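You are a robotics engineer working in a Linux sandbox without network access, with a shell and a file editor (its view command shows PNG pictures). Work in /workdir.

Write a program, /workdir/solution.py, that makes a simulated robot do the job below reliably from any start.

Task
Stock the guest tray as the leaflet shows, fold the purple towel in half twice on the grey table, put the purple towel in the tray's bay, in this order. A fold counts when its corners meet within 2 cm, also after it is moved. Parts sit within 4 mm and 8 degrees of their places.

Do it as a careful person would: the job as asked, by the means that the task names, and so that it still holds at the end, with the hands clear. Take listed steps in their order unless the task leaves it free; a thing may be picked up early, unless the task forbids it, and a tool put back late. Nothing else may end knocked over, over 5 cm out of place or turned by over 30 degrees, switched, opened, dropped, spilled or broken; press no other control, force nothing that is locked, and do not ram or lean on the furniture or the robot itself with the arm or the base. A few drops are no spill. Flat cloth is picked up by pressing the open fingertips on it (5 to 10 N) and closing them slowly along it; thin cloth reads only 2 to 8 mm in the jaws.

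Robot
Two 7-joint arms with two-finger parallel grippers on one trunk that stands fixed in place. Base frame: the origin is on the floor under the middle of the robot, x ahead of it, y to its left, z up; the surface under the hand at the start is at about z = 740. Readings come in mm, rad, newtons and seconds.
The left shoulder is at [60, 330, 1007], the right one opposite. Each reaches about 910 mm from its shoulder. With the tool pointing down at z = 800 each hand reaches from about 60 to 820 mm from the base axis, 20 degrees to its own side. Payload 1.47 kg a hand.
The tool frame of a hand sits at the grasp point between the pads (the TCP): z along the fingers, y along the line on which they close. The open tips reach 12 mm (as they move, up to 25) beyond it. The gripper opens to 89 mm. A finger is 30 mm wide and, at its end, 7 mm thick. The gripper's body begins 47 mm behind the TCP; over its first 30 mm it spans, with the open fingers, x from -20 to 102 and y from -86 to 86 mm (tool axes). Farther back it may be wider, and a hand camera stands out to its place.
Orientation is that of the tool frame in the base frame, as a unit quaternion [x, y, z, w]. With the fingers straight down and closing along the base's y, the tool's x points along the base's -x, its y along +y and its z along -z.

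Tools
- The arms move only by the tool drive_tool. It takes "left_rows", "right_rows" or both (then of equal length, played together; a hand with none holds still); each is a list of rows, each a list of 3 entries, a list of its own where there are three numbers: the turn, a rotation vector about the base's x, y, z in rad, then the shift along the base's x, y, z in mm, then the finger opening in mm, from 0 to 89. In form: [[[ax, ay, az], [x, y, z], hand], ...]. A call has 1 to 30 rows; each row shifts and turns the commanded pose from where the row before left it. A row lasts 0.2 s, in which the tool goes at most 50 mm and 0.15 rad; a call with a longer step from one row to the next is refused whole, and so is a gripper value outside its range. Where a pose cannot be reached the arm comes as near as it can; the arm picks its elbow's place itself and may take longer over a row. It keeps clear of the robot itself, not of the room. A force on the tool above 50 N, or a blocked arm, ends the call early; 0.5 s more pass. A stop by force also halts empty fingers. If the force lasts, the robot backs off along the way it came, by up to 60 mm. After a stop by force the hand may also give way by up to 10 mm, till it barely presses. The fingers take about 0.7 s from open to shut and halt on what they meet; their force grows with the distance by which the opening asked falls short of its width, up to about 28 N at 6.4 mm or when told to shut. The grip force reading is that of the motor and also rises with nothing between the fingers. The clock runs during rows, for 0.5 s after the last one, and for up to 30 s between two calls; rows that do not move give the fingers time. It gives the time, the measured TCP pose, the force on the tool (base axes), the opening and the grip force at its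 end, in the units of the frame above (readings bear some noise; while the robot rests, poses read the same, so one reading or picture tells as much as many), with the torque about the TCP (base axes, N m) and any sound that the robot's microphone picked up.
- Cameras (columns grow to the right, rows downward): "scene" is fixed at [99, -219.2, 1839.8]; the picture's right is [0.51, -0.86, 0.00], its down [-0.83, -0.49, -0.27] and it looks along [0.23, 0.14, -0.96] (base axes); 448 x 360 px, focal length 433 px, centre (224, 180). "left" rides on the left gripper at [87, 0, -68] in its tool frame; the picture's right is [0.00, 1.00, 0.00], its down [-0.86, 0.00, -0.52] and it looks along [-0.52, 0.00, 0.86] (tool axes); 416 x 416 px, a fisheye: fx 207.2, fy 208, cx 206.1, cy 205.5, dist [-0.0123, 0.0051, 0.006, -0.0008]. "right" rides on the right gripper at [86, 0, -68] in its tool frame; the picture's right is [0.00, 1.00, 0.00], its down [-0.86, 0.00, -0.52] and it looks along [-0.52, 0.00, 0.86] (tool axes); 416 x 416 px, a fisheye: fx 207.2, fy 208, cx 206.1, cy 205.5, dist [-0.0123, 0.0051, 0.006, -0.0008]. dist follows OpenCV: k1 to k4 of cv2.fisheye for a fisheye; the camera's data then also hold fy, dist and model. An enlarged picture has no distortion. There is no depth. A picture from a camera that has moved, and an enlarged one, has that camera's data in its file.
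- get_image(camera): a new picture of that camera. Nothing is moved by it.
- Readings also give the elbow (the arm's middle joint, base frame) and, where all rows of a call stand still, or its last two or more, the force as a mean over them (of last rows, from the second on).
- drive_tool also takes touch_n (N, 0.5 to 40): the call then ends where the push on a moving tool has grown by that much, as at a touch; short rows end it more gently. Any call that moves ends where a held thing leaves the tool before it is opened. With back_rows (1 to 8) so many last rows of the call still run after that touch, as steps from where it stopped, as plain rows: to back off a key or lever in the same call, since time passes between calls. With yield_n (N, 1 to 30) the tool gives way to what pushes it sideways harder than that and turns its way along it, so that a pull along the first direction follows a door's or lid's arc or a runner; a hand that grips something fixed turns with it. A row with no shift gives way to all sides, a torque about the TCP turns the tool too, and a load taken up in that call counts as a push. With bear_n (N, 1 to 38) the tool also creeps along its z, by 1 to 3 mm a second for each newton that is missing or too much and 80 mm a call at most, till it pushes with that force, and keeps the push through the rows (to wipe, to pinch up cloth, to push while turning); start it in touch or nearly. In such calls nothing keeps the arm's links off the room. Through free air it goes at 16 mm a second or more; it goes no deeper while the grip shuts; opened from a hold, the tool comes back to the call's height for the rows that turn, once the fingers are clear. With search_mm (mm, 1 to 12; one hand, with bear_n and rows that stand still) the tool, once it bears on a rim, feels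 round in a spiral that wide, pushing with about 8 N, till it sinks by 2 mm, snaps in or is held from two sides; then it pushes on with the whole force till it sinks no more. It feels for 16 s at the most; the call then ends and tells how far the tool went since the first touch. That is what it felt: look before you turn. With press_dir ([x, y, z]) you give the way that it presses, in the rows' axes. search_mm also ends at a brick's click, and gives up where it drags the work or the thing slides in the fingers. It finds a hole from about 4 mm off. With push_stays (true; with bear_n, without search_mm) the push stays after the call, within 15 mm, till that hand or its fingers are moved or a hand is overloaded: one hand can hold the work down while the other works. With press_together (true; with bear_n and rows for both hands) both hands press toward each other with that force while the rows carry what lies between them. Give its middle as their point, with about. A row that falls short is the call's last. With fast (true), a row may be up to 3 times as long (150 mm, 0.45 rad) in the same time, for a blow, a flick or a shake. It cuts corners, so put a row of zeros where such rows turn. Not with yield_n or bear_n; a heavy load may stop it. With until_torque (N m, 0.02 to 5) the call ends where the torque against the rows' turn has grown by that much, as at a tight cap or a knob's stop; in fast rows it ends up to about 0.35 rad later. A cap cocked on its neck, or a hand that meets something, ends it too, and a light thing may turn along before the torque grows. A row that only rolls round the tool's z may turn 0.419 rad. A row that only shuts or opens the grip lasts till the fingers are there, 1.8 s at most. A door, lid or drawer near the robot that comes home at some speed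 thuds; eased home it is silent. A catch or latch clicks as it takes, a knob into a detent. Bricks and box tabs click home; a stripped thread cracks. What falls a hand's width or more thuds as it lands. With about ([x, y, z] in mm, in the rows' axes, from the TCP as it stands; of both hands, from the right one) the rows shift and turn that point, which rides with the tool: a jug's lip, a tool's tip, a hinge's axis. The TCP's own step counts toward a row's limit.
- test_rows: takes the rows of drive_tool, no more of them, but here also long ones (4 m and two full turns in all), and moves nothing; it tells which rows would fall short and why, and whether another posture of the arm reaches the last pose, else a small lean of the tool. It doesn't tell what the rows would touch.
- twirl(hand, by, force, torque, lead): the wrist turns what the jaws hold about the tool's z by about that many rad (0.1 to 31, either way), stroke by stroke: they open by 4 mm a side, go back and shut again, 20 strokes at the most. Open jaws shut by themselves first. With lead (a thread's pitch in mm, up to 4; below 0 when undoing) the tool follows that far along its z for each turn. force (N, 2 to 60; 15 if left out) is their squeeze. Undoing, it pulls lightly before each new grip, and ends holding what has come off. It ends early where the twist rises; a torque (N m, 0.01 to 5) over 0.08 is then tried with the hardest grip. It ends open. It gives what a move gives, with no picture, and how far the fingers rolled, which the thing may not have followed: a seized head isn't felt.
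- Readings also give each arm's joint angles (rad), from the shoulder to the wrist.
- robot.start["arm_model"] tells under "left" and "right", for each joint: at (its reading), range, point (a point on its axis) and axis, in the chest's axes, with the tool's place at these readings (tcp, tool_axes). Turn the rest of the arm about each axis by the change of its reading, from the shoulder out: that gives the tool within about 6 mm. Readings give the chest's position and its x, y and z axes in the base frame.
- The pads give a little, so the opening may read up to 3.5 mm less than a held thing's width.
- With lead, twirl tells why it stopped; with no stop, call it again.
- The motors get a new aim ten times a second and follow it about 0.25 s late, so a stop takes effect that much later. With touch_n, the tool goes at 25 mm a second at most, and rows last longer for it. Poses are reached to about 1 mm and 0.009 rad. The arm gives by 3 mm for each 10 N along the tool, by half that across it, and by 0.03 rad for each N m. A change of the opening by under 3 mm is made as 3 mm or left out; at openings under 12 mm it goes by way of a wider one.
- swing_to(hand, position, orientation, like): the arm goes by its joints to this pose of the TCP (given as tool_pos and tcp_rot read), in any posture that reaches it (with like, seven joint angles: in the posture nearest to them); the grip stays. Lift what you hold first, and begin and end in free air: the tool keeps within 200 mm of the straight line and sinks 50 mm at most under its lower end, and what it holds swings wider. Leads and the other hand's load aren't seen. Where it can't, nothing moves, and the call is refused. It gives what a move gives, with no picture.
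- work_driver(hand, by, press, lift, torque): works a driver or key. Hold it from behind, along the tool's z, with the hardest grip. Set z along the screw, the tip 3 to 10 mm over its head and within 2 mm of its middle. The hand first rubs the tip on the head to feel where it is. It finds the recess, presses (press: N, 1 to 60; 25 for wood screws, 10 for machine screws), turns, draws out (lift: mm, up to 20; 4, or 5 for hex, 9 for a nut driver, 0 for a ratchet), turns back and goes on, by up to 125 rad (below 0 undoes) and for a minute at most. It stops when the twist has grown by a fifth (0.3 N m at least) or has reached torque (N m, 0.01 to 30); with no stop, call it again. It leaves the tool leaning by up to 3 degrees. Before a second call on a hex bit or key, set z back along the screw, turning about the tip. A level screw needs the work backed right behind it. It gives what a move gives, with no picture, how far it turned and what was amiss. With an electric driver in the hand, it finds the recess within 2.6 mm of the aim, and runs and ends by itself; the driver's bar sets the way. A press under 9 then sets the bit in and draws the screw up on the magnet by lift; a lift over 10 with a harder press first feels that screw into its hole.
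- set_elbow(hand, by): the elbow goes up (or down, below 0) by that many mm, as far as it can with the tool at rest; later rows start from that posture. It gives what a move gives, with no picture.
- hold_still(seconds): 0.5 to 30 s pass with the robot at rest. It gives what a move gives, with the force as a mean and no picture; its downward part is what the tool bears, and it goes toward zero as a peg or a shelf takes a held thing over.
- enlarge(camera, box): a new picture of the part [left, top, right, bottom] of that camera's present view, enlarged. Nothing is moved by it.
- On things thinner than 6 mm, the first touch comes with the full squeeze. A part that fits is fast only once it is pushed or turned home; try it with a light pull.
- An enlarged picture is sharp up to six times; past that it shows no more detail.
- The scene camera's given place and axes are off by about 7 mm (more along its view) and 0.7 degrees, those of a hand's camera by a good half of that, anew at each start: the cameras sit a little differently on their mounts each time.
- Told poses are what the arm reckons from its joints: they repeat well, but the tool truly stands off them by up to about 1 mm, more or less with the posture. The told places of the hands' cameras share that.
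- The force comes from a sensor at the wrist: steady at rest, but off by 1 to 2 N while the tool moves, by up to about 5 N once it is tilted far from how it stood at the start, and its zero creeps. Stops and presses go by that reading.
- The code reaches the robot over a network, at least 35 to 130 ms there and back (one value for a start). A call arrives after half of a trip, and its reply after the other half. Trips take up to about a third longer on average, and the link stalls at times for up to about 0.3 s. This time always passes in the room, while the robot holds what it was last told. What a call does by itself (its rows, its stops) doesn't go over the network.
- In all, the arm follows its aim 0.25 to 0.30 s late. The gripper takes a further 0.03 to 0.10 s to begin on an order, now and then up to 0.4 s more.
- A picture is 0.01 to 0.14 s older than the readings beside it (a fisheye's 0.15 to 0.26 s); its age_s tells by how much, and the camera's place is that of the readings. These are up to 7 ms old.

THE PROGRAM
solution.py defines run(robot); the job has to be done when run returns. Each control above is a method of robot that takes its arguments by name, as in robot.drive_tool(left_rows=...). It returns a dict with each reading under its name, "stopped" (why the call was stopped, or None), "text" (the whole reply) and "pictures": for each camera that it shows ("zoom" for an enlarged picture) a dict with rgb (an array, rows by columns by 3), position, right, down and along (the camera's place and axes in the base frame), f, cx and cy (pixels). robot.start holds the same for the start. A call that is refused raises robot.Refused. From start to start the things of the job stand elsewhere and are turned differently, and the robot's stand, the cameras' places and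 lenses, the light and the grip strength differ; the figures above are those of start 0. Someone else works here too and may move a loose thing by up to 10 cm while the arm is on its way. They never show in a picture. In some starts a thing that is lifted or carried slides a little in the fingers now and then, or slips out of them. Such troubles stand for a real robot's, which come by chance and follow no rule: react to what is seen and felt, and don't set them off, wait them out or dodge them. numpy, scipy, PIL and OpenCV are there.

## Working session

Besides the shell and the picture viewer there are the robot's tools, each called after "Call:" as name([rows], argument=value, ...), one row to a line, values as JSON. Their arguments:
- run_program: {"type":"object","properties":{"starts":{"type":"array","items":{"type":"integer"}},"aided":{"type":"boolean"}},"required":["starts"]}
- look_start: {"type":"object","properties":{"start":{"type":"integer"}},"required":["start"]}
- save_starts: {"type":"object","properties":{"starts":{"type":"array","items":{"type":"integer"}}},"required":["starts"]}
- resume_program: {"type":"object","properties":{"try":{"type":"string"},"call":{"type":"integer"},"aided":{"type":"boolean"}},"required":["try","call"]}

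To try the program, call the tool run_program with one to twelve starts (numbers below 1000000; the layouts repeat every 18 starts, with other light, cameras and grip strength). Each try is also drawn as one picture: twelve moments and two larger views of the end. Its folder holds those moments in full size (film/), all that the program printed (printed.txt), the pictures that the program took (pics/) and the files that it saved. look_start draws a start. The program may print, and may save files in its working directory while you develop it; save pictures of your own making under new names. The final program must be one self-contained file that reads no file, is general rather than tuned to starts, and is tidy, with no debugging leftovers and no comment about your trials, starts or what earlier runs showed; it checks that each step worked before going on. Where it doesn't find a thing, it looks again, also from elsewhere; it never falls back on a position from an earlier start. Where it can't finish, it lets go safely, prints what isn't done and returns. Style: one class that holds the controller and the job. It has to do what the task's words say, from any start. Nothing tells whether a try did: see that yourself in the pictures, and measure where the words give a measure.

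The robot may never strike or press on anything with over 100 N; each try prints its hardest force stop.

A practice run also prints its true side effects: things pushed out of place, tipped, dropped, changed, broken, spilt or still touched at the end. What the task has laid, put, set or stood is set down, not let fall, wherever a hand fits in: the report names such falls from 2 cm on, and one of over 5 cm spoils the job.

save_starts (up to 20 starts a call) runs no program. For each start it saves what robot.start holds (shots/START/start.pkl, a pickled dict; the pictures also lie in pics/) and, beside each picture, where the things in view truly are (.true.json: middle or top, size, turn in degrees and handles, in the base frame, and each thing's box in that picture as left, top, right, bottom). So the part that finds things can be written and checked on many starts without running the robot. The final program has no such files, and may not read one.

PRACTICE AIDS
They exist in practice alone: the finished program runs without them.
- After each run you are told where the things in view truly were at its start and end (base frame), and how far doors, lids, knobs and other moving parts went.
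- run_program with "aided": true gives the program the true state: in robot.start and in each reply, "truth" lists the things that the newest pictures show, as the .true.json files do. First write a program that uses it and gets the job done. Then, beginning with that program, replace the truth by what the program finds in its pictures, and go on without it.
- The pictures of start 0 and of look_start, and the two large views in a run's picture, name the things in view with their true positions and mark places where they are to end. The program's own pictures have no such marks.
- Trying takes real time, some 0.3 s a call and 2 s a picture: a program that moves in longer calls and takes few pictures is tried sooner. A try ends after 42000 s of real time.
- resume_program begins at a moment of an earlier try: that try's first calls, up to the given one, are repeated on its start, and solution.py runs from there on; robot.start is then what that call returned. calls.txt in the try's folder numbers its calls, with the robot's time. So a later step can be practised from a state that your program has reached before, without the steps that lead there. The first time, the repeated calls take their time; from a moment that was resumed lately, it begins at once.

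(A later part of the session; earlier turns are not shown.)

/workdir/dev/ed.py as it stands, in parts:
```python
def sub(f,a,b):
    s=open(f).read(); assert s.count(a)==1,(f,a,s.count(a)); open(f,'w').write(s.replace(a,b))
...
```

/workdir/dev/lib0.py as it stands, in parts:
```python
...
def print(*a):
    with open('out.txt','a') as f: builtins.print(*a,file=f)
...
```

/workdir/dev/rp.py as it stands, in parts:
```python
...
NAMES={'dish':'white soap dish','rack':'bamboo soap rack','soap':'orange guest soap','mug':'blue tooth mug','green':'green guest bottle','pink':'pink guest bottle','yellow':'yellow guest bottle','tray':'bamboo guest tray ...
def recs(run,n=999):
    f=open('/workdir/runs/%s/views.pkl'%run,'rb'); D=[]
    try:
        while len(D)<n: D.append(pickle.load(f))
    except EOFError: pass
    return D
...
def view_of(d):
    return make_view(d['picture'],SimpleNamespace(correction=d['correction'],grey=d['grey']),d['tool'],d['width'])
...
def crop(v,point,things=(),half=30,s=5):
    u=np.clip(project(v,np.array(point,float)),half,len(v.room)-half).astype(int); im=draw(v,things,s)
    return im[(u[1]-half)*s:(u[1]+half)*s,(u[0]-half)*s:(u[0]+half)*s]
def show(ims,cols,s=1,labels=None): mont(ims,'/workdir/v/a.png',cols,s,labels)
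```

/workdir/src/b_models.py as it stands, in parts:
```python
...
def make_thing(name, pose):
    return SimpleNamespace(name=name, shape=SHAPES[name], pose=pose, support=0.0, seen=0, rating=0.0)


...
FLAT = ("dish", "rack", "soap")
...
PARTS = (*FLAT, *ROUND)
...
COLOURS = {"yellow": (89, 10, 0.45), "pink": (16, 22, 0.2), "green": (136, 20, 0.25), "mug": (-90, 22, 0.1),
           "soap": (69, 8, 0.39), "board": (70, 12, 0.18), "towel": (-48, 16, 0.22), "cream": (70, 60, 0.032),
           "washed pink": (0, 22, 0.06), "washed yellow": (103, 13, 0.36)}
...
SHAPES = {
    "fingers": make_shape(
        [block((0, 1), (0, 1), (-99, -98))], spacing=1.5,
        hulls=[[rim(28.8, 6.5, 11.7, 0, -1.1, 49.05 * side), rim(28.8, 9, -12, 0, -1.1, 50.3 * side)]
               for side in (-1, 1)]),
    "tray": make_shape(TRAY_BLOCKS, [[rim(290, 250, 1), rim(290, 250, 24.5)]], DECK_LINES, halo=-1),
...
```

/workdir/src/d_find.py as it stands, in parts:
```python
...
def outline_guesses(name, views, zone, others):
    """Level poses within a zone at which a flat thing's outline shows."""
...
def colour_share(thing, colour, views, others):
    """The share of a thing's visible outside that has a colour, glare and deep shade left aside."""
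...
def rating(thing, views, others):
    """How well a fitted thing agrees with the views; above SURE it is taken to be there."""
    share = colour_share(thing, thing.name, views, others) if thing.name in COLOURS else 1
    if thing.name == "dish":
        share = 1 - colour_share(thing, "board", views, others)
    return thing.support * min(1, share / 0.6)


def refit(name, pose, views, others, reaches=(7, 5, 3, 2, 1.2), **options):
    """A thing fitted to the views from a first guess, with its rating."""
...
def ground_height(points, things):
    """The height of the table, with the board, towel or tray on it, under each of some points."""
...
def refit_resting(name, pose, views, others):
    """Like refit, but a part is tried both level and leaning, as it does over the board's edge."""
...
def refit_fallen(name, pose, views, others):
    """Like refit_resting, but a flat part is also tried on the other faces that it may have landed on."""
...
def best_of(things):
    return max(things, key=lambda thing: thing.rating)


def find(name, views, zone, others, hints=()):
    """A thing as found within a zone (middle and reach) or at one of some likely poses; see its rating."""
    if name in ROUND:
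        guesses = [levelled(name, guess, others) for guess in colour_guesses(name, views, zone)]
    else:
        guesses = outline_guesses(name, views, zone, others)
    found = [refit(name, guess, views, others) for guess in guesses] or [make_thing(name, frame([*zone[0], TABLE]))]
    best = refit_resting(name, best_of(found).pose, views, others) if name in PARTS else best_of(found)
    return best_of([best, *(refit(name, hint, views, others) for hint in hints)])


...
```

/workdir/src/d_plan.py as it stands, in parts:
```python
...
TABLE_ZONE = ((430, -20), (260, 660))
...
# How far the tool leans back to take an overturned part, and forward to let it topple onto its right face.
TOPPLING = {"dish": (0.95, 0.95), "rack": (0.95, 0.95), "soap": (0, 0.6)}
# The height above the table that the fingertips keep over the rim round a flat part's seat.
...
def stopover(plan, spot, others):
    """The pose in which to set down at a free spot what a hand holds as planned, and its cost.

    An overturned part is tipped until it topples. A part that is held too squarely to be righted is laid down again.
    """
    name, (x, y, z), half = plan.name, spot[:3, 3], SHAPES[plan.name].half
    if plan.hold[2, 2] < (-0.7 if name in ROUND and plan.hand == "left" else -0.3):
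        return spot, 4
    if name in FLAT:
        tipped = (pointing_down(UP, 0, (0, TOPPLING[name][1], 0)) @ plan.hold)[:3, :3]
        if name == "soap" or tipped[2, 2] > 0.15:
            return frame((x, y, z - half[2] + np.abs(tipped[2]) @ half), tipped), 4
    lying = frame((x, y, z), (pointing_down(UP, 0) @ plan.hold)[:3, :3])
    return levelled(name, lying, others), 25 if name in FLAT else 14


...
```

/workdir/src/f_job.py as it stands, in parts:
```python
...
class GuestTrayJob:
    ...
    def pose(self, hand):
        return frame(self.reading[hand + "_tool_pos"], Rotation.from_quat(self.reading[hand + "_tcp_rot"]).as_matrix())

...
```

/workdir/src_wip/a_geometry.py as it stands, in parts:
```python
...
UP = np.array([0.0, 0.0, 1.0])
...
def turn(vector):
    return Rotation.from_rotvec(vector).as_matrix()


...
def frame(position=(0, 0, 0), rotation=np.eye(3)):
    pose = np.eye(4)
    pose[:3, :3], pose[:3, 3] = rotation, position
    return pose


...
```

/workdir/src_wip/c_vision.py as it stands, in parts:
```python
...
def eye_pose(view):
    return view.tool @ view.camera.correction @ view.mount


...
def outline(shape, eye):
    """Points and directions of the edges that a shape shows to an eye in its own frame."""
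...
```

```bash
cd /workdir && cat src/c_vision.py | sed -n 60,202p; sed -n 1,124p src/d_find.py
```

```text
def table_grey(view, rgb):
    """The colour of the grey table in a wide picture: the commonest of its pale colours."""
    ground = ground_grid(eye_pose(view)[:2, 3], 260, 5, TABLE)
    pixels = project(view, ground)
    colours = sample(rgb, pixels)[sample(view.room, pixels) > 0.5]
    pale = colours[(np.ptp(colours, axis=1) < 0.27 * colours.max(1)) & (colours.max(1) > 60)]
    pale = pale[pale.sum(1) >= np.percentile(pale.sum(1), 35)]
    return np.median(pale, 0).astype(np.float32)


def ground_grid(middle, reach, cell, z):
    """A level grid of points; x grows with the column and y with the row."""
    x, y = np.meshgrid(*(at + np.arange(-far, far + cell / 2, cell) for at, far in zip(middle, np.ones(2) * reach)))
    return np.stack([x, y, np.full_like(x, z, float)], -1)


def outline(shape, eye):
    """Points and directions of the edges that a shape shows to an eye in its own frame."""
    loops = [line for line in shape.lines if eye[2] > line[0, 2] + 5 or not shape.hulls]
    if eye[2] < 0 and shape.underside:
        loops = list(shape.underside)
    for hull in shape.hulls:
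        rays = hull - eye
        ahead = unit(rays.mean(0))
        right = unit(np.cross(ahead, [0.31, 0.55, 0.13]))
        flat = rays @ np.c_[right, np.cross(ahead, right)] / np.maximum(rays @ ahead, 1)[:, None]
        loops.append(hull[cv2.convexHull(flat.astype(np.float32), returnPoints=False)[:, 0]])
    points, directions = zip(*(along(loop, shape.spacing) for loop in loops))
    return np.concatenate(points), np.concatenate(directions)


def in_sight(view, points, thing, others):
    """Which points on a thing are hidden neither by the gripper, nor by itself or others."""
    seen = sample(view.room, project(view, points)[None])[0] > 0.5
    eye = eye_pose(view)[:3, 3]
    rays = points[:, None] + unit(eye - points)[:, None] * np.r_[2.5, 5, 8:130:7][:, None]
    for other in [thing] + [other for other in others if other is not thing]:
        local = inward(other.pose, rays[seen])
        near = (np.abs(local) < other.shape.half + 3).all(-1)
        hidden = np.zeros(near.shape, bool)
        hidden[near] = distance(other.shape.blocks, local[near]) < (-0.7 if other is thing else other.shape.halo)
        seen[seen] = ~hidden.any(1)
    return seen


def match_edges(view, thing, others, reach):
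    """For each visible point of a thing's outline, the likeliest edge within reach in a picture.

    Gives the points, the growth of their image offset per mm, that offset and the edge's clearness.
    """
    points, directions = outline(thing.shape, inward(thing.pose, eye_pose(view)[:3, 3]))
    points, directions = outward(thing.pose, points), directions @ thing.pose[:3, :3].T
    seen = in_sight(view, points, thing, others)
    if seen.sum() < 8:
        return None
    points, directions = points[seen], directions[seen]
    pixels = project(view, points)
    slopes = project(view, points[:, None] + np.eye(3)) - pixels[:, None]
    tangents = unit(np.einsum("ni,nij->nj", directions, slopes))
    normals = tangents[:, ::-1] * [-1, 1]
    growth = np.einsum("nij,nj->ni", slopes, normals)
    span = max(2.0, reach * np.median(np.linalg.norm(growth, axis=1)))
    steps = np.arange(-np.ceil(span) - 2, np.ceil(span) + 3)
    strips = [sample(view.lab, (pixels + side * tangents)[:, None] + normals[:, None] * steps[:, None])
              for side in (-1.5, 0, 1.5)]
    across = np.linalg.norm(np.gradient(sum(strips) / 3, axis=1), axis=2)
    lengthwise = np.linalg.norm(strips[2] - strips[0], axis=2) / 3
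    before, middle, after = across[:, :-2], across[:, 1:-1], across[:, 2:]
    strength = np.maximum(middle - 1.5 * lengthwise[:, 1:-1], 0) ** 2
    clearness = strength / (strength + 0.8 ** 2) * ((middle >= before) & (middle > after))
    best = np.argmax(clearness * middle ** 0.3 * np.exp(-2 * (steps[1:-1] / span) ** 2), axis=1)
    before, middle, after, clearness = (v[np.arange(len(best)), best] for v in (before, middle, after, clearness))
    offset = steps[1:-1][best] + np.clip((after - before) / (2 * (2 * middle - before - after) + 1e-6), -1, 1)
    return points, growth, offset, clearness


def fit(things, views, others=(), reaches=(5, 3, 2, 1.2, 1), doubt=FREE_DOUBT, axes=np.eye(3), camera=None):
    """Move things until their outlines lie on the edges in the views, and rate each by its support.

    doubt tells how far shift and turn, in the given axes, may depart from the first guess. With a
    camera, the place of that camera on its hand is found too.
    """
    size = 6 * len(things) + 6
    stiffness = np.diag(1 / np.r_[np.tile(doubt, len(things)), np.ones(6)] ** 2)
    frames = np.kron(np.eye(size // 3), axes)
    stiffness = frames @ stiffness @ frames.T
    if camera:
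        stiffness[-6:, -6:] = camera.stiffness
    gone = np.zeros(size)
    for reach in reaches:
        equations, offsets, weights, spans = [], [], [], []
        for index, thing in enumerate(things):
            support = count = 0
            for view in views:
                matches = match_edges(view, thing, others, reach)
                if matches is None:
                    continue
                points, growth, offset, clearness = matches
                scale = np.linalg.norm(growth, axis=1)
                noise = np.hypot(0.4, 0.2 * scale)
                rows = np.zeros((len(points), size))
                rows[:, 6 * index:6 * index + 6] = np.c_[growth, np.cross(points - thing.pose[:3, 3], growth)]
                if view.camera is camera:
                    local = growth @ view.tool[:3, :3]
                    rows[:, -6:] = -np.c_[local, np.cross(inward(view.tool, points), local)]
                equations.append(rows / noise[:, None])
                offsets.append(offset / noise)
                weights.append(clearness / 6)
                spans.append(np.maximum(1, reach * scale / noise / 3))
                support += np.sum(clearness * np.exp(-(offset / noise / 2.5) ** 2))
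                count += len(points)
            thing.support, thing.seen = support / (count + 15), count
        if not equations:
            return None
        equations, offsets, weights, spans = map(np.concatenate, (equations, offsets, weights, spans))
        step = np.zeros(size)
        for tighten in (2, 1, 1, 1):
            weighted = equations.T * (weights / (1 + ((equations @ step - offsets) / spans / tighten) ** 2))
            firmness = weighted @ equations + stiffness
            step = np.linalg.solve(firmness, weighted @ offsets - stiffness @ gone)
        gone += step
        for thing, move in zip(things, step.reshape(-1, 6)):
            thing.pose = frame(thing.pose[:3, 3] + move[:3], turn(move[3:]) @ thing.pose[:3, :3])
        if camera:
            camera.correction = frame(step[-6:-3], turn(step[-3:])) @ camera.correction
    return firmness[-6:, -6:]


def calibrate_on_fingers(views):
    """Find a camera's place from its open fingers, which alone stay dark in all its wide pictures."""
    view = SimpleNamespace(**vars(views[0]))
    camera = view.camera
    lightness = np.minimum(np.max([each.lab[..., 0] for each in views], 0), 30)
    view.lab, view.room = np.dstack([lightness] * 3), np.ones_like(view.room)
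    fingers = make_thing("fingers", view.tool)
    camera.stiffness = np.diag(1 / np.array([6, 4, 6, 0.002, 0.002, 0.003]) ** 2)
    firmness = fit([fingers], [view], reaches=(14, 10, 7, 5, 3, 2, 1), doubt=[1e-4] * 3 + [1e-6] * 3, camera=camera)
    if fingers.support > 0.35:
        camera.stiffness = 4 * firmness
    else:
        camera.correction = np.eye(4)


def colour_map(view, name):
    """How much each pixel has the colour of a thing, from 0 to 1."""
    if name not in view.colours:
        hue, tolerance, saturation = COLOURS[name]
        light, a, b = np.moveaxis(view.lab, -1, 0)
        off = np.abs(wrap(np.arctan2(b, a) - np.radians(hue))) / np.radians(tolerance)
        vivid = np.hypot(a, b) / (light + 16) / saturation
        share = np.clip(2.5 - 2 * off, 0, 1) * np.clip(5 * vivid - 4.5, 0, 1) * (light > 4)
        if "washed " + name in COLOURS:
            share = np.maximum(share, colour_map(view, "washed " + name) * view.bright)
        view.colours[name] = share.astype(np.float32)
    return view.colours[name]


def mosaic(views, name, ground):
    """How much the points of a grid have the colour of a thing, as a mean over views."""
    total, count = 0, 0.2
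    for view in views:
        pixels = project(view, ground)
        room = sample(view.room, pixels)
        total, count = total + room * sample(colour_map(view, name), pixels), count + room
    return total / count


def peaks(scores, count, apart):
    """Layer, row and column of the best few separate maxima in a stack of score maps."""
    best, found = scores.max(0), []
    for _ in range(count):
        row, column = np.unravel_index(best.argmax(), best.shape)
        found.append((scores[:, row, column].argmax(), row, column))
        best[max(row - apart, 0):row + apart + 1, max(column - apart, 0):column + apart + 1] = -9
    return found


def spectra(stencils, shape):
    """Fourier transforms that slide centred stencils over a map of some shape."""
    half = stencils.shape[1] // 2
    padded = np.zeros((len(stencils), *(fft.next_fast_len(side + half + 1) for side in shape)), np.complex64)
    padded[:, :2 * half + 1, :2 * half + 1] = stencils
    return fft.fft2(np.roll(padded, (-half, -half), (1, 2))).conj()


def slide(transforms, field):
    spectrum = fft.fft2(field.astype(np.complex64), transforms.shape[1:])
    return np.array([fft.ifft2(spectrum * each)[:len(field), :field.shape[1]].real for each in transforms])


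def outline_scores(points, directions, views, ground, yaws):
    """How well a level outline, at each yaw and place of a grid, meets edges that run its way."""
    cell = ground[0, 1, 0] - ground[0, 0, 0]
    size = int(np.linalg.norm(points[:, :2], axis=1).max() / cell) + 2
    stencils = np.zeros((len(yaws), 2 * size + 1, 2 * size + 1), np.complex64)
    for stencil, spin in zip(stencils, np.exp(1j * yaws)):
        places = (points[:, 0] + 1j * points[:, 1]) * spin / cell + size * (1 + 1j)
        normals = 1j * (directions[:, 0] + 1j * directions[:, 1]) * spin
        np.add.at(stencil, (np.rint(places.imag).astype(int), np.rint(places.real).astype(int)), normals ** 2)
    transforms = spectra(stencils / len(points), ground.shape[:2])
    scores, cover = np.zeros((len(yaws), *ground.shape[:2]), np.float32), 0.7
    for view in views:
        pixels = project(view, ground)
        weight = sample(view.room, pixels) * np.clip(2.2 * unit(eye_pose(view)[:3, 3] - ground)[..., 2] - 0.9, 0, 1)
        down, across = np.gradient(sample(view.lab, pixels), axis=(0, 1))
        field = ((across + 1j * down) ** 2).sum(2)
        field = ndimage.gaussian_filter(field / (np.abs(field) + 1.2 ** 2) * weight, 0.7)
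        for score, match in zip(scores, slide(transforms, field)):
            score += 0.25 * match + 0.75 * cv2.dilate(match, np.ones((5, 5), np.uint8))
        cover = cover + ndimage.uniform_filter(weight, size)
    return scores / cover.astype(np.float32)


def beside(thing, points, margin):
    """Which points lie off the ground that a level thing covers."""
    return (np.abs(inward(thing.pose, points)) > thing.shape.half + margin)[..., :2].any(-1)


def outline_guesses(name, views, zone, others):
    """Level poses within a zone at which a flat thing's outline shows."""
    shape = SHAPES[name]
    points, directions = outline(shape, np.array([0, 0, 5000.0]))
    top = 5 if name == "soap" else points[:, 2].max()
    middle = (points.max(0) + points.min(0)) * [0.5, 0.5, 0] + UP * top
    large = name in ("tray", "board")
    yaws = np.radians(np.arange(0, 360 if name == "tray" else 180, 3 if large else 6))
    ground = ground_grid(*zone, 3 if large else 2, TABLE + top)
    if not large:
        heights = ground_height(ground.reshape(-1, 3), others).reshape(ground.shape[:2])
        ground[..., 2] += shape.half[2] + np.maximum(heights - TABLE, 7)
    scores = outline_scores(points - middle, directions, views, ground, yaws)
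    colour = "board" if name == "rack" else name
    if colour in COLOURS:
        scores *= 0.2 + ndimage.uniform_filter(mosaic(views, colour, ground), int(shape.half[1] / 2))
    for thing in others:
        if thing.name == "leaflet":
            scores *= inward(thing.pose, ground)[..., 0] < -12
        elif thing.name == "tray" and large:
            scores *= beside(thing, ground, 10)
        elif thing.name in PARTS and not large:
            scores[:, (np.abs(inward(thing.pose, ground)) < thing.shape.half + 8).all(-1)] *= 0.6
    return [frame(ground[row, column], turn(UP * yaws[layer])) @ frame(-middle)
            for layer, row, column in peaks(scores, 3 if large else 6, 10)]


def colour_guesses(name, views, zone):
    """Standing and lying poses within a zone that would fill a round thing with its colour."""
    radius = SHAPES[name].half[0]
    standing = np.mean([mosaic(views, name, ground_grid(*zone, 2, TABLE + z)) for z in (25, 45, 65, 85)], 0)
    ground = ground_grid(*zone, 2, TABLE + 4 + radius)
    flat = mosaic(views, name, ground)
    guesses = [frame([*ground[row, column, :2], TABLE + 48])
               for _, row, column in peaks(cv2.GaussianBlur(standing, (0, 0), radius / 4)[None], 2, 12)
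               if standing[row, column] > 0.1]
    yaws = np.radians(np.arange(0, 180, 7.5))
    stencils = np.array([(np.abs(ground_grid((0, 0), 50, 2, 0) @ turn(UP * yaw)) < [41, radius, 1]).all(2)
                         for yaw in yaws])
    scores = slide(spectra(stencils / stencils.sum((1, 2), keepdims=True), flat.shape), flat)
    for layer, row, column in peaks(scores, 2, 25):
        if scores[layer, row, column] > 0.1:
            guesses += [frame(ground[row, column], turn(UP * yaws[layer]) @ turn([0, way * np.pi / 2, 0]))
                        for way in (-1, 1)]
    return guesses
```

```bash
cd /workdir && for n in 302 304; do echo "=== $n"; grep -E "FLIP|TROUBLE|END|plan |^stock|(soap) \[" runs/074_start$n/out.txt | sed -n '3,200p' | cut -c1-150 | awk 'NR<=62'; done
```

```text
=== 302
FLIPPING soap
   plan soap left [405.  15. 757.] cost 16.0 w62/16 lean/swivel [0.  2.3 0.  1.5]
    pic13 soap [351.1 280.6 761.8] yaw 32 r0.73 err [ 0.1 -0.4 -0.2] tilt 4/0 yaw 0.3
    pic14 soap [404.8  15.6 775.6] yaw -45 r0.55 err [-0.2 -0.4 -0.4] tilt 4/4 yaw 0.1
   plan soap right [345.  15. 764.] cost 10.9 w62/16 lean/swivel [ 0.9 -0.   0.6  2. ]
    pic15 soap [404.8  13.8 756.5] yaw -45 r0.53 err [-0.2 -1.2 -1.5] tilt 2/0 yaw 0.1
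    pic16 soap [345.8  16.1 784. ] yaw 75 r0.00 err [ 1.8  0.1 -0. ] tilt 90/90 yaw 1.2
FLIPPED soap
    pic19 soap [342.8  15.5 764.3] yaw 75 r0.77 err [-0.2 -0.5 -0.7] tilt 88/90 yaw -0.3
stock dish [t128 c81 cpu14]
   plan dish left [465.   0. 753.] cost 4.2 w56/16 lean/swivel [0.1 1.7 0.  1.5]
   plan dish right direct cost 0.4 w56/16 lean/swivel [ 0.   0.1  0.  -1.5]
  !! TROUBLE RuntimeError('stopped in row 16 (right hand): the held thing left the tool; the commanded pose is now the measured one')
   plan dish right direct cost 0.3 w56/16 lean/swivel [ 0.  -0.8  0.  -1.5]
stock rack [t221 c142 cpu19]
   plan rack left [450.  -15.  748.5] cost 11.1 w70/16 lean/swivel [ 0.1 -0.   0.2 -0.1]
   plan rack right direct cost 0.4 w44/16 lean/swivel [ 0.   0.1  0.  -1.5]
stock soap [t281 c184 cpu22]
   plan soap left [405.   15.  767.8] cost 4.2 w62/16 lean/swivel [0.  0.6 0.6 1.2]
    pic41 soap [344.1  16.2 763.9] yaw 76 r0.64 err [-0.9  0.2 -1.1] tilt 89/90 yaw 0.4
    pic42 soap [404.8  15.2 787. ] yaw 120 r0.00 err [-1.2 -0.8  0. ] tilt 55/56 yaw 0.1
    pic45 soap [405.8  16.3 768.8] yaw 120 r0.76 err [-0.2  0.3  0.8] tilt 60/56 yaw 0.1
   plan soap left [465.   15.  767.8] cost 5.7 w62/16 lean/swivel [0.5 1.2 0.6 1.2]
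    pic46 soap [405.3  15.7 768. ] yaw 120 r0.42 err [-0.7 -0.3  0. ] tilt 56/56 yaw 0.3
    pic47 soap [461.3  13.3 779.2] yaw 120 r0.34 err [-2.7 -1.7 -6.8] tilt 25/58 yaw -0.4
  !! TROUBLE RuntimeError('no room to set the soap down')
    pic50 soap [466.7  17.  761.2] yaw 120 r0.55 err [ 1.7  2.  -6.8] tilt 18/58 yaw 0.2
   plan soap right direct cost 1.0 w40/16 lean/swivel [0.3 1.4 0.  1.6]
    pic51 soap [465.5  13.9 767.1] yaw 120 r0.78 err [ 0.5 -1.1 -0.9] tilt 58/58 yaw 0.1
   plan soap left [405.   15.  767.8] cost 5.6 w62/16 lean/swivel [0.6 1.2 0.6 1.2]
  !! TROUBLE RuntimeError('the soap is gone')
    pic55 soap [464.3  15.2 768.7] yaw 120 r0.78 err [-0.7  0.2  0.7] tilt 62/58 yaw 0.4
   plan soap left [405.   15.  767.8] cost 6.7 w62/16 lean/swivel [ 0.5 -2.   0.6 -1.3]
    pic56 soap [464.9  15.1 766.4] yaw 120 r0.81 err [-0.1  0.1 -1.6] tilt 59/58 yaw -0.1
    pic57 soap [405.1  14.9 787.7] yaw 150 r0.00 err [0.1 0.9 0.7] tilt 124/124 yaw -0.2
    pic60 soap [403.9  14.1 768.4] yaw 150 r0.79 err [-0.1  1.1  0.4] tilt 122/125 yaw -0.2
   plan soap left [465.   15.  767.8] cost 5.8 w62/16 lean/swivel [0.6 1.8 0.6 1.2]
    pic61 soap [404.   13.3 766.5] yaw 150 r0.81 err [-0.   0.3 -1.5] tilt 124/125 yaw -0.4
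    pic62 soap [464.8  15.7 787.7] yaw 120 r0.00 err [-1.2 -1.3 -0.3] tilt 56/57 yaw 0.1
    pic65 soap [466.2  16.5 768.5] yaw 120 r0.78 err [-0.8  0.5  0.5] tilt 60/57 yaw 0.0
   plan soap left [405.   15.  767.8] cost 6.9 w62/16 lean/swivel [ 0.5 -2.   0.6 -1.3]
    pic66 soap [466.6  16.3 766.9] yaw 120 r0.81 err [-0.4  0.3 -1.1] tilt 58/57 yaw -0.3
    pic67 soap [405.   14.5 787.5] yaw 150 r0.00 err [ 1.   1.5 -0.5] tilt 125/123 yaw 0.0
    pic70 soap [403.8  13.6 768.6] yaw 150 r0.76 err [-0.2  0.6  0.6] tilt 121/124 yaw 0.3
   plan soap left [465.   15.  767.8] cost 5.7 w62/16 lean/swivel [0.5 1.8 0.6 1.2]
    pic71 soap [403.9  12.9 766.8] yaw 150 r0.81 err [-0.1 -0.1 -1.2] tilt 122/124 yaw -0.2
    pic72 soap [465.1  15.2 787.5] yaw 120 r0.00 err [-1.9 -1.8 -0.5] tilt 55/57 yaw -0.6
    pic75 soap [466.3  17.  768.6] yaw 121 r0.78 err [-0.7  0.   0.6] tilt 60/57 yaw -0.3
   plan soap left [405.   15.  767.8] cost 6.8 w62/16 lean/swivel [ 0.5 -2.   0.6 -1.3]
    pic76 soap [466.8  17.2 767.1] yaw 120 r0.81 err [-0.2  0.2 -0.9] tilt 57/57 yaw -0.5
    pic77 soap [405.2  14.8 787.6] yaw 150 r0.00 err [-1.8 -2.2  2.6] tilt 124/126 yaw -0.1
    pic80 soap [393.3  -2.6 757. ] yaw 149 r0.60 err [-0.7  0.4 -1. ] tilt 0/180 yaw 0.7
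   plan soap right direct cost 0.3 w40/16 lean/swivel [ 0.  -1.3  0.  -1.5]
    pic81 soap [394.   -3.4 757.5] yaw 149 r0.79 err [-0.  -0.4 -0.5] tilt 1/180 yaw 0.6
    pic82 soap [ 324.7 -409.3  804.5] yaw 77 r0.53 err [ 0.7  0.7 -0.5] tilt 1/179 yaw -0.4
    pic85 soap [ 326.  -408.8  783.7] yaw 77 r0.76 err [-0.   0.2 -1.3] tilt 1/180 yaw 0.5
END t686 calls 494 pics 104 cpu 44 left bulges 468 456
=== 304
FLIPPING soap
   plan soap left [510. 135. 753.] cost 15.4 w40/16 lean/swivel [0.  1.6 0.  1.5]
    pic13 soap [303.4 280.2 761.4] yaw 80 r0.76 err [-0.6 -1.8 -0.6] tilt 1/0 yaw 0.4
    pic14 soap [510.9 134.7 772.2] yaw 60 r0.69 err [-1.1 -1.3 -1.8] tilt 0/1 yaw -0.2
   plan soap left [405.   0. 757.] cost 14.1 w40/16 lean/swivel [0.  1.5 0.  1.3]
    pic15 soap [510.1 134.4 752.5] yaw 60 r0.78 err [-0.9 -1.6 -0.5] tilt 1/0 yaw 0.1
    pic16 soap [407.5  -0.2 775.8] yaw 30 r0.69 err [-1.5 -1.2 -1.2] tilt 0/1 yaw 0.1
   plan soap right [450. -30. 764.] cost 6.9 w62/16 lean/swivel [0.9 1.3 0.6 0.9]
    pic17 soap [405.4   0.8 757. ] yaw 30 r0.51 err [-0.6 -0.2 -1. ] tilt 0/0 yaw -0.1
    pic18 soap [450.7 -31.  783.2] yaw 0 r0.43 err [-0.3 -1.   0.2] tilt 89/90 yaw 0.3
FLIPPED soap
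    pic21 soap [449.3 -29.7 763.2] yaw -0 r0.77 err [-1.7 -0.7 -1.8] tilt 92/90 yaw -0.0
stock dish [t158 c101 cpu15]
   plan dish left [330. -90. 753.] cost 4.4 w56/16 lean/swivel [0.1 0.5 0.  0.5]
   plan dish right direct cost 0.1 w56/16 lean/swivel [ 0.  -1.2  0.  -1.2]
stock rack [t220 c144 cpu18]
   plan rack left [510.  135.  744.5] cost 4.0 w44/16 lean/swivel [ 0.  -0.4  0.  -0.4]
   plan rack right direct cost 0.6 w44/16 lean/swivel [ 0.  -1.6  0.  -1.2]
stock soap [t282 c188 cpu20]
   plan soap left [510.  135.  763.8] cost 4.5 w62/16 lean/swivel [ 0.  -0.8  0.6  1.2]
    pic38 soap [450.  -28.2 763.1] yaw 0 r0.76 err [-1.   0.8 -1.9] tilt 89/90 yaw 0.0
    pic39 soap [508.7 132.2 784.3] yaw 135 r0.64 err [-3.3 -2.8 -0.7] tilt 60/56 yaw 0.2
    pic42 soap [522.6 148.2 753. ] yaw 133 r0.54 err [-0.4  0.2 -0. ] tilt 0/0 yaw -2.1
   plan soap right direct cost 1.2 w40/16 lean/swivel [ 0.  -1.6  0.  -1.2]
    pic43 soap [521.9 147.1 753. ] yaw 135 r0.71 err [-1.1 -0.9 -0. ] tilt 0/0 yaw 0.2
  !! TROUBLE RuntimeError('stopped in row 4 (right hand): the held thing left the tool; the commanded pose is now the measured one')
    pic58 soap [ 322.5 -446.3  744.7] yaw 115 r0.44 err [-206.5 -609.3  -15.3] tilt 2/90 yaw -2.6
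    pic62 soap [ 268.  -345.8  761.1] yaw 119 r0.51 err [-261.  -508.8    1.1] tilt 8/90 yaw 0.9
    pic66 soap [ 266.6 -345.7  758. ] yaw 118 r0.59 err [-262.4 -508.7   -2. ] tilt 3/90 yaw -0.1
    pic70 soap [ 266.  -345.7  756.8] yaw 117 r0.58 err [-263.  -508.7   -3.2] tilt 2/90 yaw -1.1
    pic74 soap [ 265.8 -345.7  756.3] yaw 116 r0.59 err [-263.2 -508.7   -3.7] tilt 2/90 yaw -1.5
    pic78 soap [ 266.1 -345.7  756.8] yaw 116 r0.60 err [-262.9 -508.7   -3.2] tilt 2/90 yaw -1.6
    pic82 soap [ 266.1 -345.8  756.7] yaw 117 r0.57 err [-262.9 -508.8   -3.3] tilt 2/90 yaw -1.4
    pic86 soap [ 266.2 -345.7  756.7] yaw 117 r0.59 err [-262.8 -508.7   -3.3] tilt 3/90 yaw -1.5
    pic90 soap [ 266.  -345.8  756.6] yaw 116 r0.59 err [-263.  -508.8   -3.4] tilt 3/90 yaw -1.7
  !! TROUBLE RuntimeError('the soap is not in its place: no way to take it')
    pic100 soap [ 266.2 -345.8  757. ] yaw 116 r0.61 err [-262.8 -508.8   -3. ] tilt 3/90 yaw -1.8
END t590 calls 399 pics 113 cpu 43 left bulges 473 456
```

```bash
cd /workdir && cat src/b_models.py; cat > dev/t74.py <<'EOF'
exec(open('/workdir/dev/rp.py').read())
ims=[]
for run,name,rng in (('074_start304','soap',range(44,59)),('074_start303','rack',range(17,32))):
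    D=recs(run,rng[-1]+2); V=[view_of(D[i]) for i in rng]; T=D[rng[-1]]['truth'][NAMES[name]] if NAMES[name] in D[rng[-1]]['truth'] else D[rng[0]]['truth'][NAMES[name]]
    P=D[rng[-1]+1]['things']; O=[make_thing(q,p) for q,p in P.items() if q!=name]
    print(run,T['centre'],T['tilt'],D[rng[0]]['things'][name][:3,3],P[name][:3,3])
    for v in V[:3]: ims.append(crop(v,T['centre'],[],40,4))
    t=refit(name,P[name],V[3:],O); print(t.rating,t.seen,t.support)
    best=min(V[3:],key=lambda v:np.linalg.norm(eye_pose(v)[:3,3]-t.pose[:3,3])); ims.append(crop(best,t.pose[:3,3],[t],40,4))
    for VV,zone in ((V[:3],(D[rng[0]]['things'][name][:2,3],170)),(V[3:],TABLE_ZONE)):
        for g in outline_guesses(name,VV,zone,O):
            a=refit(name,g,VV,O); b=refit_fallen(name,a.pose,VV,O); print('  ',g[:3,3],a.pose[:3,3],'%.2f %d'%(a.rating,a.seen),b.pose[:3,3],'%.2f %d'%(b.rating,b.seen),b.pose[2,2].round(2))
        print()
show(ims,4)
EOF
python3 dev/t74.py
```

```text
# ------------------------------------------------------------------------------------------ models

def make_shape(blocks, hulls=(), lines=(), underside=(), spacing=3.0, halo=1.5):
    """Blocks give the bulk, hulls the silhouette, lines the edges that show from above and underside the others."""
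    blocks = np.array(blocks)
    return SimpleNamespace(blocks=blocks, hulls=[np.concatenate(hull) for hull in hulls], lines=list(lines),
                           underside=list(underside), half=(np.abs(blocks[:, :3]) + blocks[:, 3:6]).max(0),
                           spacing=spacing, halo=halo)


def make_thing(name, pose):
    return SimpleNamespace(name=name, shape=SHAPES[name], pose=pose, support=0.0, seen=0, rating=0.0)


BOTTLES = ("yellow", "pink", "green")
FLAT = ("dish", "rack", "soap")
ROUND = (*BOTTLES, "mug")
PARTS = (*FLAT, *ROUND)
GROUNDS = ("board", "towel", "tray")
# Ratings above which a thing is taken to be there, and above which there is no need to look further.
SURE, PLAIN = 0.3, 0.48
RINGS = ((87.5, 101.9), (123.1, 61.8), (51.9, 61.8))
SEATS = {"dish": (87.5, -85.7, 28), "rack": (87.5, -85.7, 26.5), "soap": (87.5, -85.7, 45), "mug": (87.5, -5.4, 48)}
BAY = (-54.5, 0, 7)
# The turns, in degrees, by which a flat part that is dropped may come to rest on another face.
FALLS = {"dish": [(180, 0, 0)], "rack": [(180, 0, 0)], "soap": [(90, 0, 0), (0, 90, 0)]}
SLATS = (-30, -10, 10, 30)
# Hue, its tolerance (both in degrees) and the least saturation, in Lab colours with the table as grey.
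COLOURS = {"yellow": (89, 10, 0.45), "pink": (16, 22, 0.2), "green": (136, 20, 0.25), "mug": (-90, 22, 0.1),
           "soap": (69, 8, 0.39), "board": (70, 12, 0.18), "towel": (-48, 16, 0.22), "cream": (70, 60, 0.032),
           "washed pink": (0, 22, 0.06), "washed yellow": (103, 13, 0.36)}
TRAY_BLOCKS = [block((-145, 145), (-125, 125), (0, 7)), block((30, 145), (-125, 125), (0, 24.5)),
               block((-145, -139), (-125, 125), (0, 24.5)), block((-145, 30), (119, 125), (0, 24.5)),
               block((-145, 30), (-125, -119), (0, 24.5))]
DECK_LINES = [circle(26.7, 24.6, 87.5, -5.4), rim(90.5, 60.3, 25, 0, 87.5, -85.7), rim(115, 173, 25, 0, 87.5, 38.3),
              *(circle(radius, 25.25, *ring) for ring in RINGS for radius in (20.7, 15.5))]
SHAPES = {
    "fingers": make_shape(
        [block((0, 1), (0, 1), (-99, -98))], spacing=1.5,
        hulls=[[rim(28.8, 6.5, 11.7, 0, -1.1, 49.05 * side), rim(28.8, 9, -12, 0, -1.1, 50.3 * side)]
               for side in (-1, 1)]),
    "tray": make_shape(TRAY_BLOCKS, [[rim(290, 250, 1), rim(290, 250, 24.5)]], DECK_LINES, halo=-1),
    "deck": make_shape(TRAY_BLOCKS, lines=DECK_LINES),
    "board": make_shape([block((-150, 150), (-85, 85), (0, 9))], lines=[rim(300, 170, 9)], spacing=6.0, halo=-1),
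    "leaflet": make_shape([block((0.5 * z - 3, 200), (-250, 250), (z, z + 30)) for z in range(0, 270, 30)]),
    "walls": make_shape([block((-900, 900), span, (0, 900)) for span in ((15, 500), (-1950, -1470))]),
    "towel": make_shape([block((-173, 173), (-123, 123), (0, 4))], halo=-9),
    "bundle": make_shape([block((-68, 68), (-50, 50), (-50, 50))]),
    "dish": make_shape(
        [block((-42.5, 42.5), (-28, 28), (-9, -6), 8)]
        + [block((-37, 37), (25.4 * side, 28 * side), (-9, 9)) for side in (-1, 1)]
        + [block((39.9 * side, 42.5 * side), (-23, 23), (-9, 9)) for side in (-1, 1)],
        hulls=[[rim(85, 56, 8.6, 8), rim(84, 55, -8, 8)]], lines=[rim(85, 56, 8.6, 8), rim(79.8, 50.8, 9, 6)]),
    "hollow": make_shape([block((-42.5, 42.5), (-28, 28), (-9, -6))], lines=[rim(79.8, 50.8, 9, 6)]),
    "rack": make_shape(
        [block((x - 5, x + 5), (-22, 22), (0, 4.5)) for x in SLATS]
        + [block((-35, 35), (y - 4, y + 4), (-4.5, 0)) for y in (-15, 15)],
        lines=[rim(9.6, 43.8, 4.5, x=x) for x in SLATS],
        underside=[rim(9.6, 43.8, 0, x=x) for x in SLATS] + [rim(69.6, 7.8, -4.5, y=y) for y in (-15, 15)]),
    "soap": make_shape(
        [block((-31, 31), (-20, 20), (-7, 7), 8), block((-25, 25), (-14, 14), (-13, 13), 3)],
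        hulls=[[rim(45.5 + 17 * np.cos(a), 23.5 + 17 * np.cos(a), side * (5 + 8.25 * np.sin(a)), 0.1 + 8.5 * np.cos(a))
                for a in np.linspace(0, np.pi / 2, 5) for side in (-1, 1)]]),
    "mug": make_shape(
        [block((-28.3, 28.3), (-28.3, 28.3), (20, 41), 28.3), block((-25, 25), (-25, 25), (-41, 20), 25)],
        hulls=[[circle(28.6, 41), circle(25, -41)]], lines=[circle(28.6, 41), circle(25.5, 41)]),
    **dict.fromkeys(BOTTLES, make_shape(
        [block((-14, 14), (-14, 14), (-41, 22), 14), block((-10, 10), (-10, 10), (22, 41), 10)],
        hulls=[[circle(13, -41), circle(14, -38), circle(14, 21), circle(10.4, 26)],
               [circle(10.3, 27), circle(10.3, 40.6)]],
        lines=[circle(10.3, 40.6)], spacing=2.0)),
}
074_start304 [529.0, 163.0, 760.0] 90 [509.93  81.59 757.  ] [ 322.54 -446.34  744.73]
0.4734246983024641 179 0.4734246983024641
   [529.93 165.59 760.  ] [533.75 166.9  760.5 ] 0.32 214 [528.14 164.26 760.01] 0.70 221 0.04
   [533.93 143.59 760.  ] [527.46 147.77 765.99] 0.13 213 [528.14 164.26 760.01] 0.70 221 0.04
   [523.93 187.59 760.  ] [523.62 186.62 758.54] 0.07 219 [521.54 176.47 759.8 ] 0.31 220 0.05
   [591.93  49.59 760.  ] [596.55  48.66 745.95] 0.01 221 [596.83  48.63 749.03] 0.01 221 1.0
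   [439.93 139.59 762.  ] [435.57 140.57 754.57] 0.01 206 [435.82 141.19 759.29] 0.01 207 1.0
   [507.93 165.59 760.  ] [506.67 163.71 766.12] 0.18 218 [506.89 163.55 765.41] 0.18 220 0.98

   [ 302.  -392.   777.5] [ 290.14 -392.6   758.8 ] 0.46 194 [ 289.41 -392.67  758.3 ] 0.52 184 0.98
   [ 536. -448.  760.] [ 539.43 -447.93  762.48] 0.20 316 [ 552.02 -451.27  757.5 ] 0.34 303 1.0
   [ 280.  -348.   777.5] [ 274.21 -350.87  770.92] 0.17 277 [ 273.43 -350.7   769.93] 0.17 252 1.0
   [526. 156. 760.] [521.92 159.84 766.7 ] 0.14 420 [528.73 162.86 760.  ] 0.72 412 0.0
   [ 336. -450.  760.] [ 323.15 -446.54  741.62] 0.46 190 [ 322.54 -446.34  744.73] 0.44 200 1.0
   [ 324.  -394.   777.5] [ 320.22 -393.05  776.18] 0.25 355 [ 303.99 -396.51  762.38] 0.32 187 0.96

074_start303 [468.0, -1.0, 750.0] 180 [450.   15.  748.5] [ 245.43 -313.41  751.66]
0.2949126781650499 704 0.2949126781650499
   [ 522.  -133.   751.5] [ 529.13 -134.26  748.36] 0.17 408 [ 526.39 -153.81  745.44] 0.28 285 0.99
   [ 500.  -129.   751.5] [ 500.21 -131.07  750.91] 0.14 396 [ 494.09 -141.99  744.55] 0.19 378 0.98
   [ 418.  -129.   751.5] [ 430.11 -127.25  747.61] 0.12 394 [ 430.1  -107.71  758.78] 0.15 376 0.86
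   [ 544.  -131.   751.5] [ 540.56 -136.04  742.78] 0.22 348 [ 537.97 -135.52  756.17] 0.25 400 0.94
   [ 478.  -133.   751.5] [ 476.08 -139.63  748.04] 0.14 390 [ 475.94 -140.36  752.49] 0.17 377 0.95
   [ 396.  -127.   751.5] [ 395.98 -125.32  749.89] 0.11 396 [ 389.73 -145.76  745.46] 0.13 276 0.98

   [ 522.  -136.   751.5] [ 529.5  -133.68  746.96] 0.20 781 [ 531.02 -132.43  746.7 ] 0.24 755 1.0
   [ 500.  -130.   751.5] [ 497.83 -131.02  750.91] 0.14 850 [ 499.74 -103.96  748.19] 0.32 821 0.77
   [426.  334.  753.5] [426.89 334.83 754.06] 0.17 563 [407.01 332.77 753.5 ] 0.23 364 1.0
   [ 274. -316.  769.] [ 266.33 -319.08  761.31] 0.23 594 [ 261.56 -320.87  740.18] 0.32 248 1.0
   [ 270. -292.  769.] [ 271.35 -291.35  768.77] 0.23 639 [ 309.94 -283.09  765.93] 0.28 804 0.98
   [434.  356.  753.5] [433.92 355.27 751.15] 0.08 594 [393.21 346.3  753.01] 0.14 255 0.96
```

View /workdir/v/a.png

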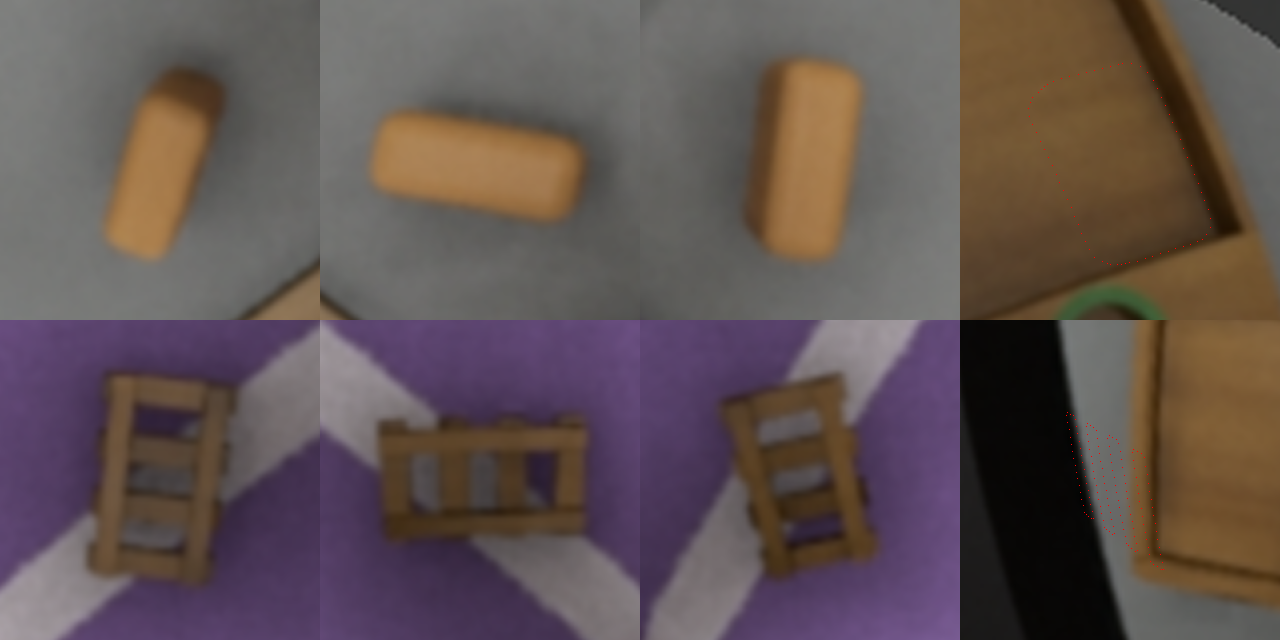

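```bash
cd /workdir && cp -r src src_v17 && python3 - <<'EOF'
exec(open('/workdir/dev/ed.py').read())
sub(D,'''    share = colour_share(thing, thing.name, views, others) if thing.name in COLOURS else 1
''','''    depth = ground_height(thing.pose[None, :3, 3], others)[0] - thing.pose[2, 3] + thing.shape.half[2]
    if thing.name in FLAT and depth > 12:
        return 0.0
    share = colour_share(thing, thing.name, views, others) if thing.name in COLOURS else 1
''')
sub(D,'''def outline_guesses(name, views, zone, others):
    """Level poses within a zone at which a flat thing's outline shows."""
    shape = SHAPES[name]
    points, directions = outline(shape, np.array([0, 0, 5000.0]))
''','''def outline_guesses(name, views, zone, others, side=1):
    """Level poses within a zone at which the outline of a flat thing's upper or lower side shows."""
    shape = SHAPES[name]
    points, directions = outline(shape, UP * 5000 * side)
''')
sub(D,'''        guesses = outline_guesses(name, views, zone, others)
''','''        sides = (1, -1) if SHAPES[name].underside else (1,)
        guesses = [guess for side in sides for guess in outline_guesses(name, views, zone, others, side)]
''')
sub(D,'''    best = refit_resting(name, best_of(found).pose, views, others) if name in PARTS else best_of(found)
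''','''    best = best_of(found)
    if name in PARTS:
        # Of the flat parts, only the soap shows from afar which face it lies on.
        best = (refit_fallen if name == "soap" else refit_resting)(name, best.pose, views, others)
''')
sub(P,'''"soap": (0, 0.6)}''','''"soap": (0.5, 0.6)}''')
sub(P,'''        if name == "soap" or tipped[2, 2] > 0.15:''','''        if abs(tipped[2, 2]) > 0.8 if name == "soap" else tipped[2, 2] > 0.15:''')
EOF
grep -n "^UP" src/a_geometry.py; cat > dev/t74.py <<'EOF'
exec(open('/workdir/dev/rp.py').read())
for run,name,rng in (('074_start304','soap',range(44,59)),('074_start303','rack',range(17,32))):
    D=recs(run,rng[-1]+2); V=[view_of(D[i]) for i in rng]; T=D[rng[0]]['truth'][NAMES[name]]
    P=D[rng[-1]+1]['things']; O=[make_thing(q,p) for q,p in P.items() if q!=name]
    print(run,T['centre'],T['tilt'])
    for VV,zone in ((V[:3],(D[rng[0]]['things'][name][:2,3],170)),(V[3:],TABLE_ZONE)):
        t0=time.time(); b=find(name,VV,zone,O); print('  ',b.pose[:3,3],'%.2f %d'%(b.rating,b.seen),b.pose[2,2].round(2),time.time()-t0)
        for g in outline_guesses(name,VV,zone,O,-1) if name=='rack' else []:
            a=refit(name,g,VV,O); c=refit(name,g@frame(rotation=turn([np.pi,0,0])),VV,O); print('      ',g[:3,3],a.pose[:3,3],'%.2f %.2f'%(a.rating,c.rating))
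EOF
python3 dev/t74.py; cat dev/st.sh
```

```text
17:UP = np.array([0.0, 0.0, 1.0])
074_start304 [529.0, 163.0, 760.0] 90
   [528.14 164.26 760.01] 0.70 221 0.04 1.3728349208831787
   [ 315.09 -393.12  770.79] 0.33 248 0.06 4.1571574211120605
074_start303 [468.0, -1.0, 750.0] 180
   [468.55  -0.47 747.99] 0.46 432 1.0 1.73667311668396
       [468.   -1.  751.5] [468.56  -0.43 744.86] 0.46 0.53
       [490.   -1.  751.5] [488.8    0.46 748.57] 0.23 0.20
       [450.   21.  751.5] [446.02  19.81 744.13] 0.25 0.23
       [470.  -23.  751.5] [466.82 -19.86 748.69] 0.24 0.20
       [ 542.  -141.   751.5] [ 537.93 -143.21  746.24] 0.19 0.17
       [446.   -1.  751.5] [448.91  -1.36 748.55] 0.21 0.17
   [468.46  -0.66 748.72] 0.42 822 1.0 6.225074529647827
       [468.    0.  751.5] [468.45  -0.66 745.11] 0.42 0.52
       [ 312. -278.  769.] [ 308.12 -280.18  762.26] 0.22 0.20
       [ 300. -334.  769.] [ 297.53 -334.03  765.75] 0.23 0.25
       [ 492. -322.  769.] [ 489.5  -320.64  769.3 ] 0.18 0.23
       [ 466. -382.  769.] [ 464.1  -379.55  760.81] 0.21 0.25
       [414.  504.  753.5] [414.94 504.46 746.31] 0.21 0.23
for L in "$@"; do (python3 dev/t58.py 0 $L > dev/o1.txt 2>&1 &  python3 dev/t58.py 1 $L > dev/o2.txt 2>&1; wait); echo L $L; cat dev/o1.txt dev/o2.txt | awk '{s=substr($1,6); for(i=2;i<=NF;i++){ if($i ~ /!!/) s=s" "$(i-1)" "$i; if($i=="wall"||$i=="leaf"||$i=="towel") s=s" "substr($i,1,1)$(i+1)}; printf "%s | ", s}'; echo; done
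```

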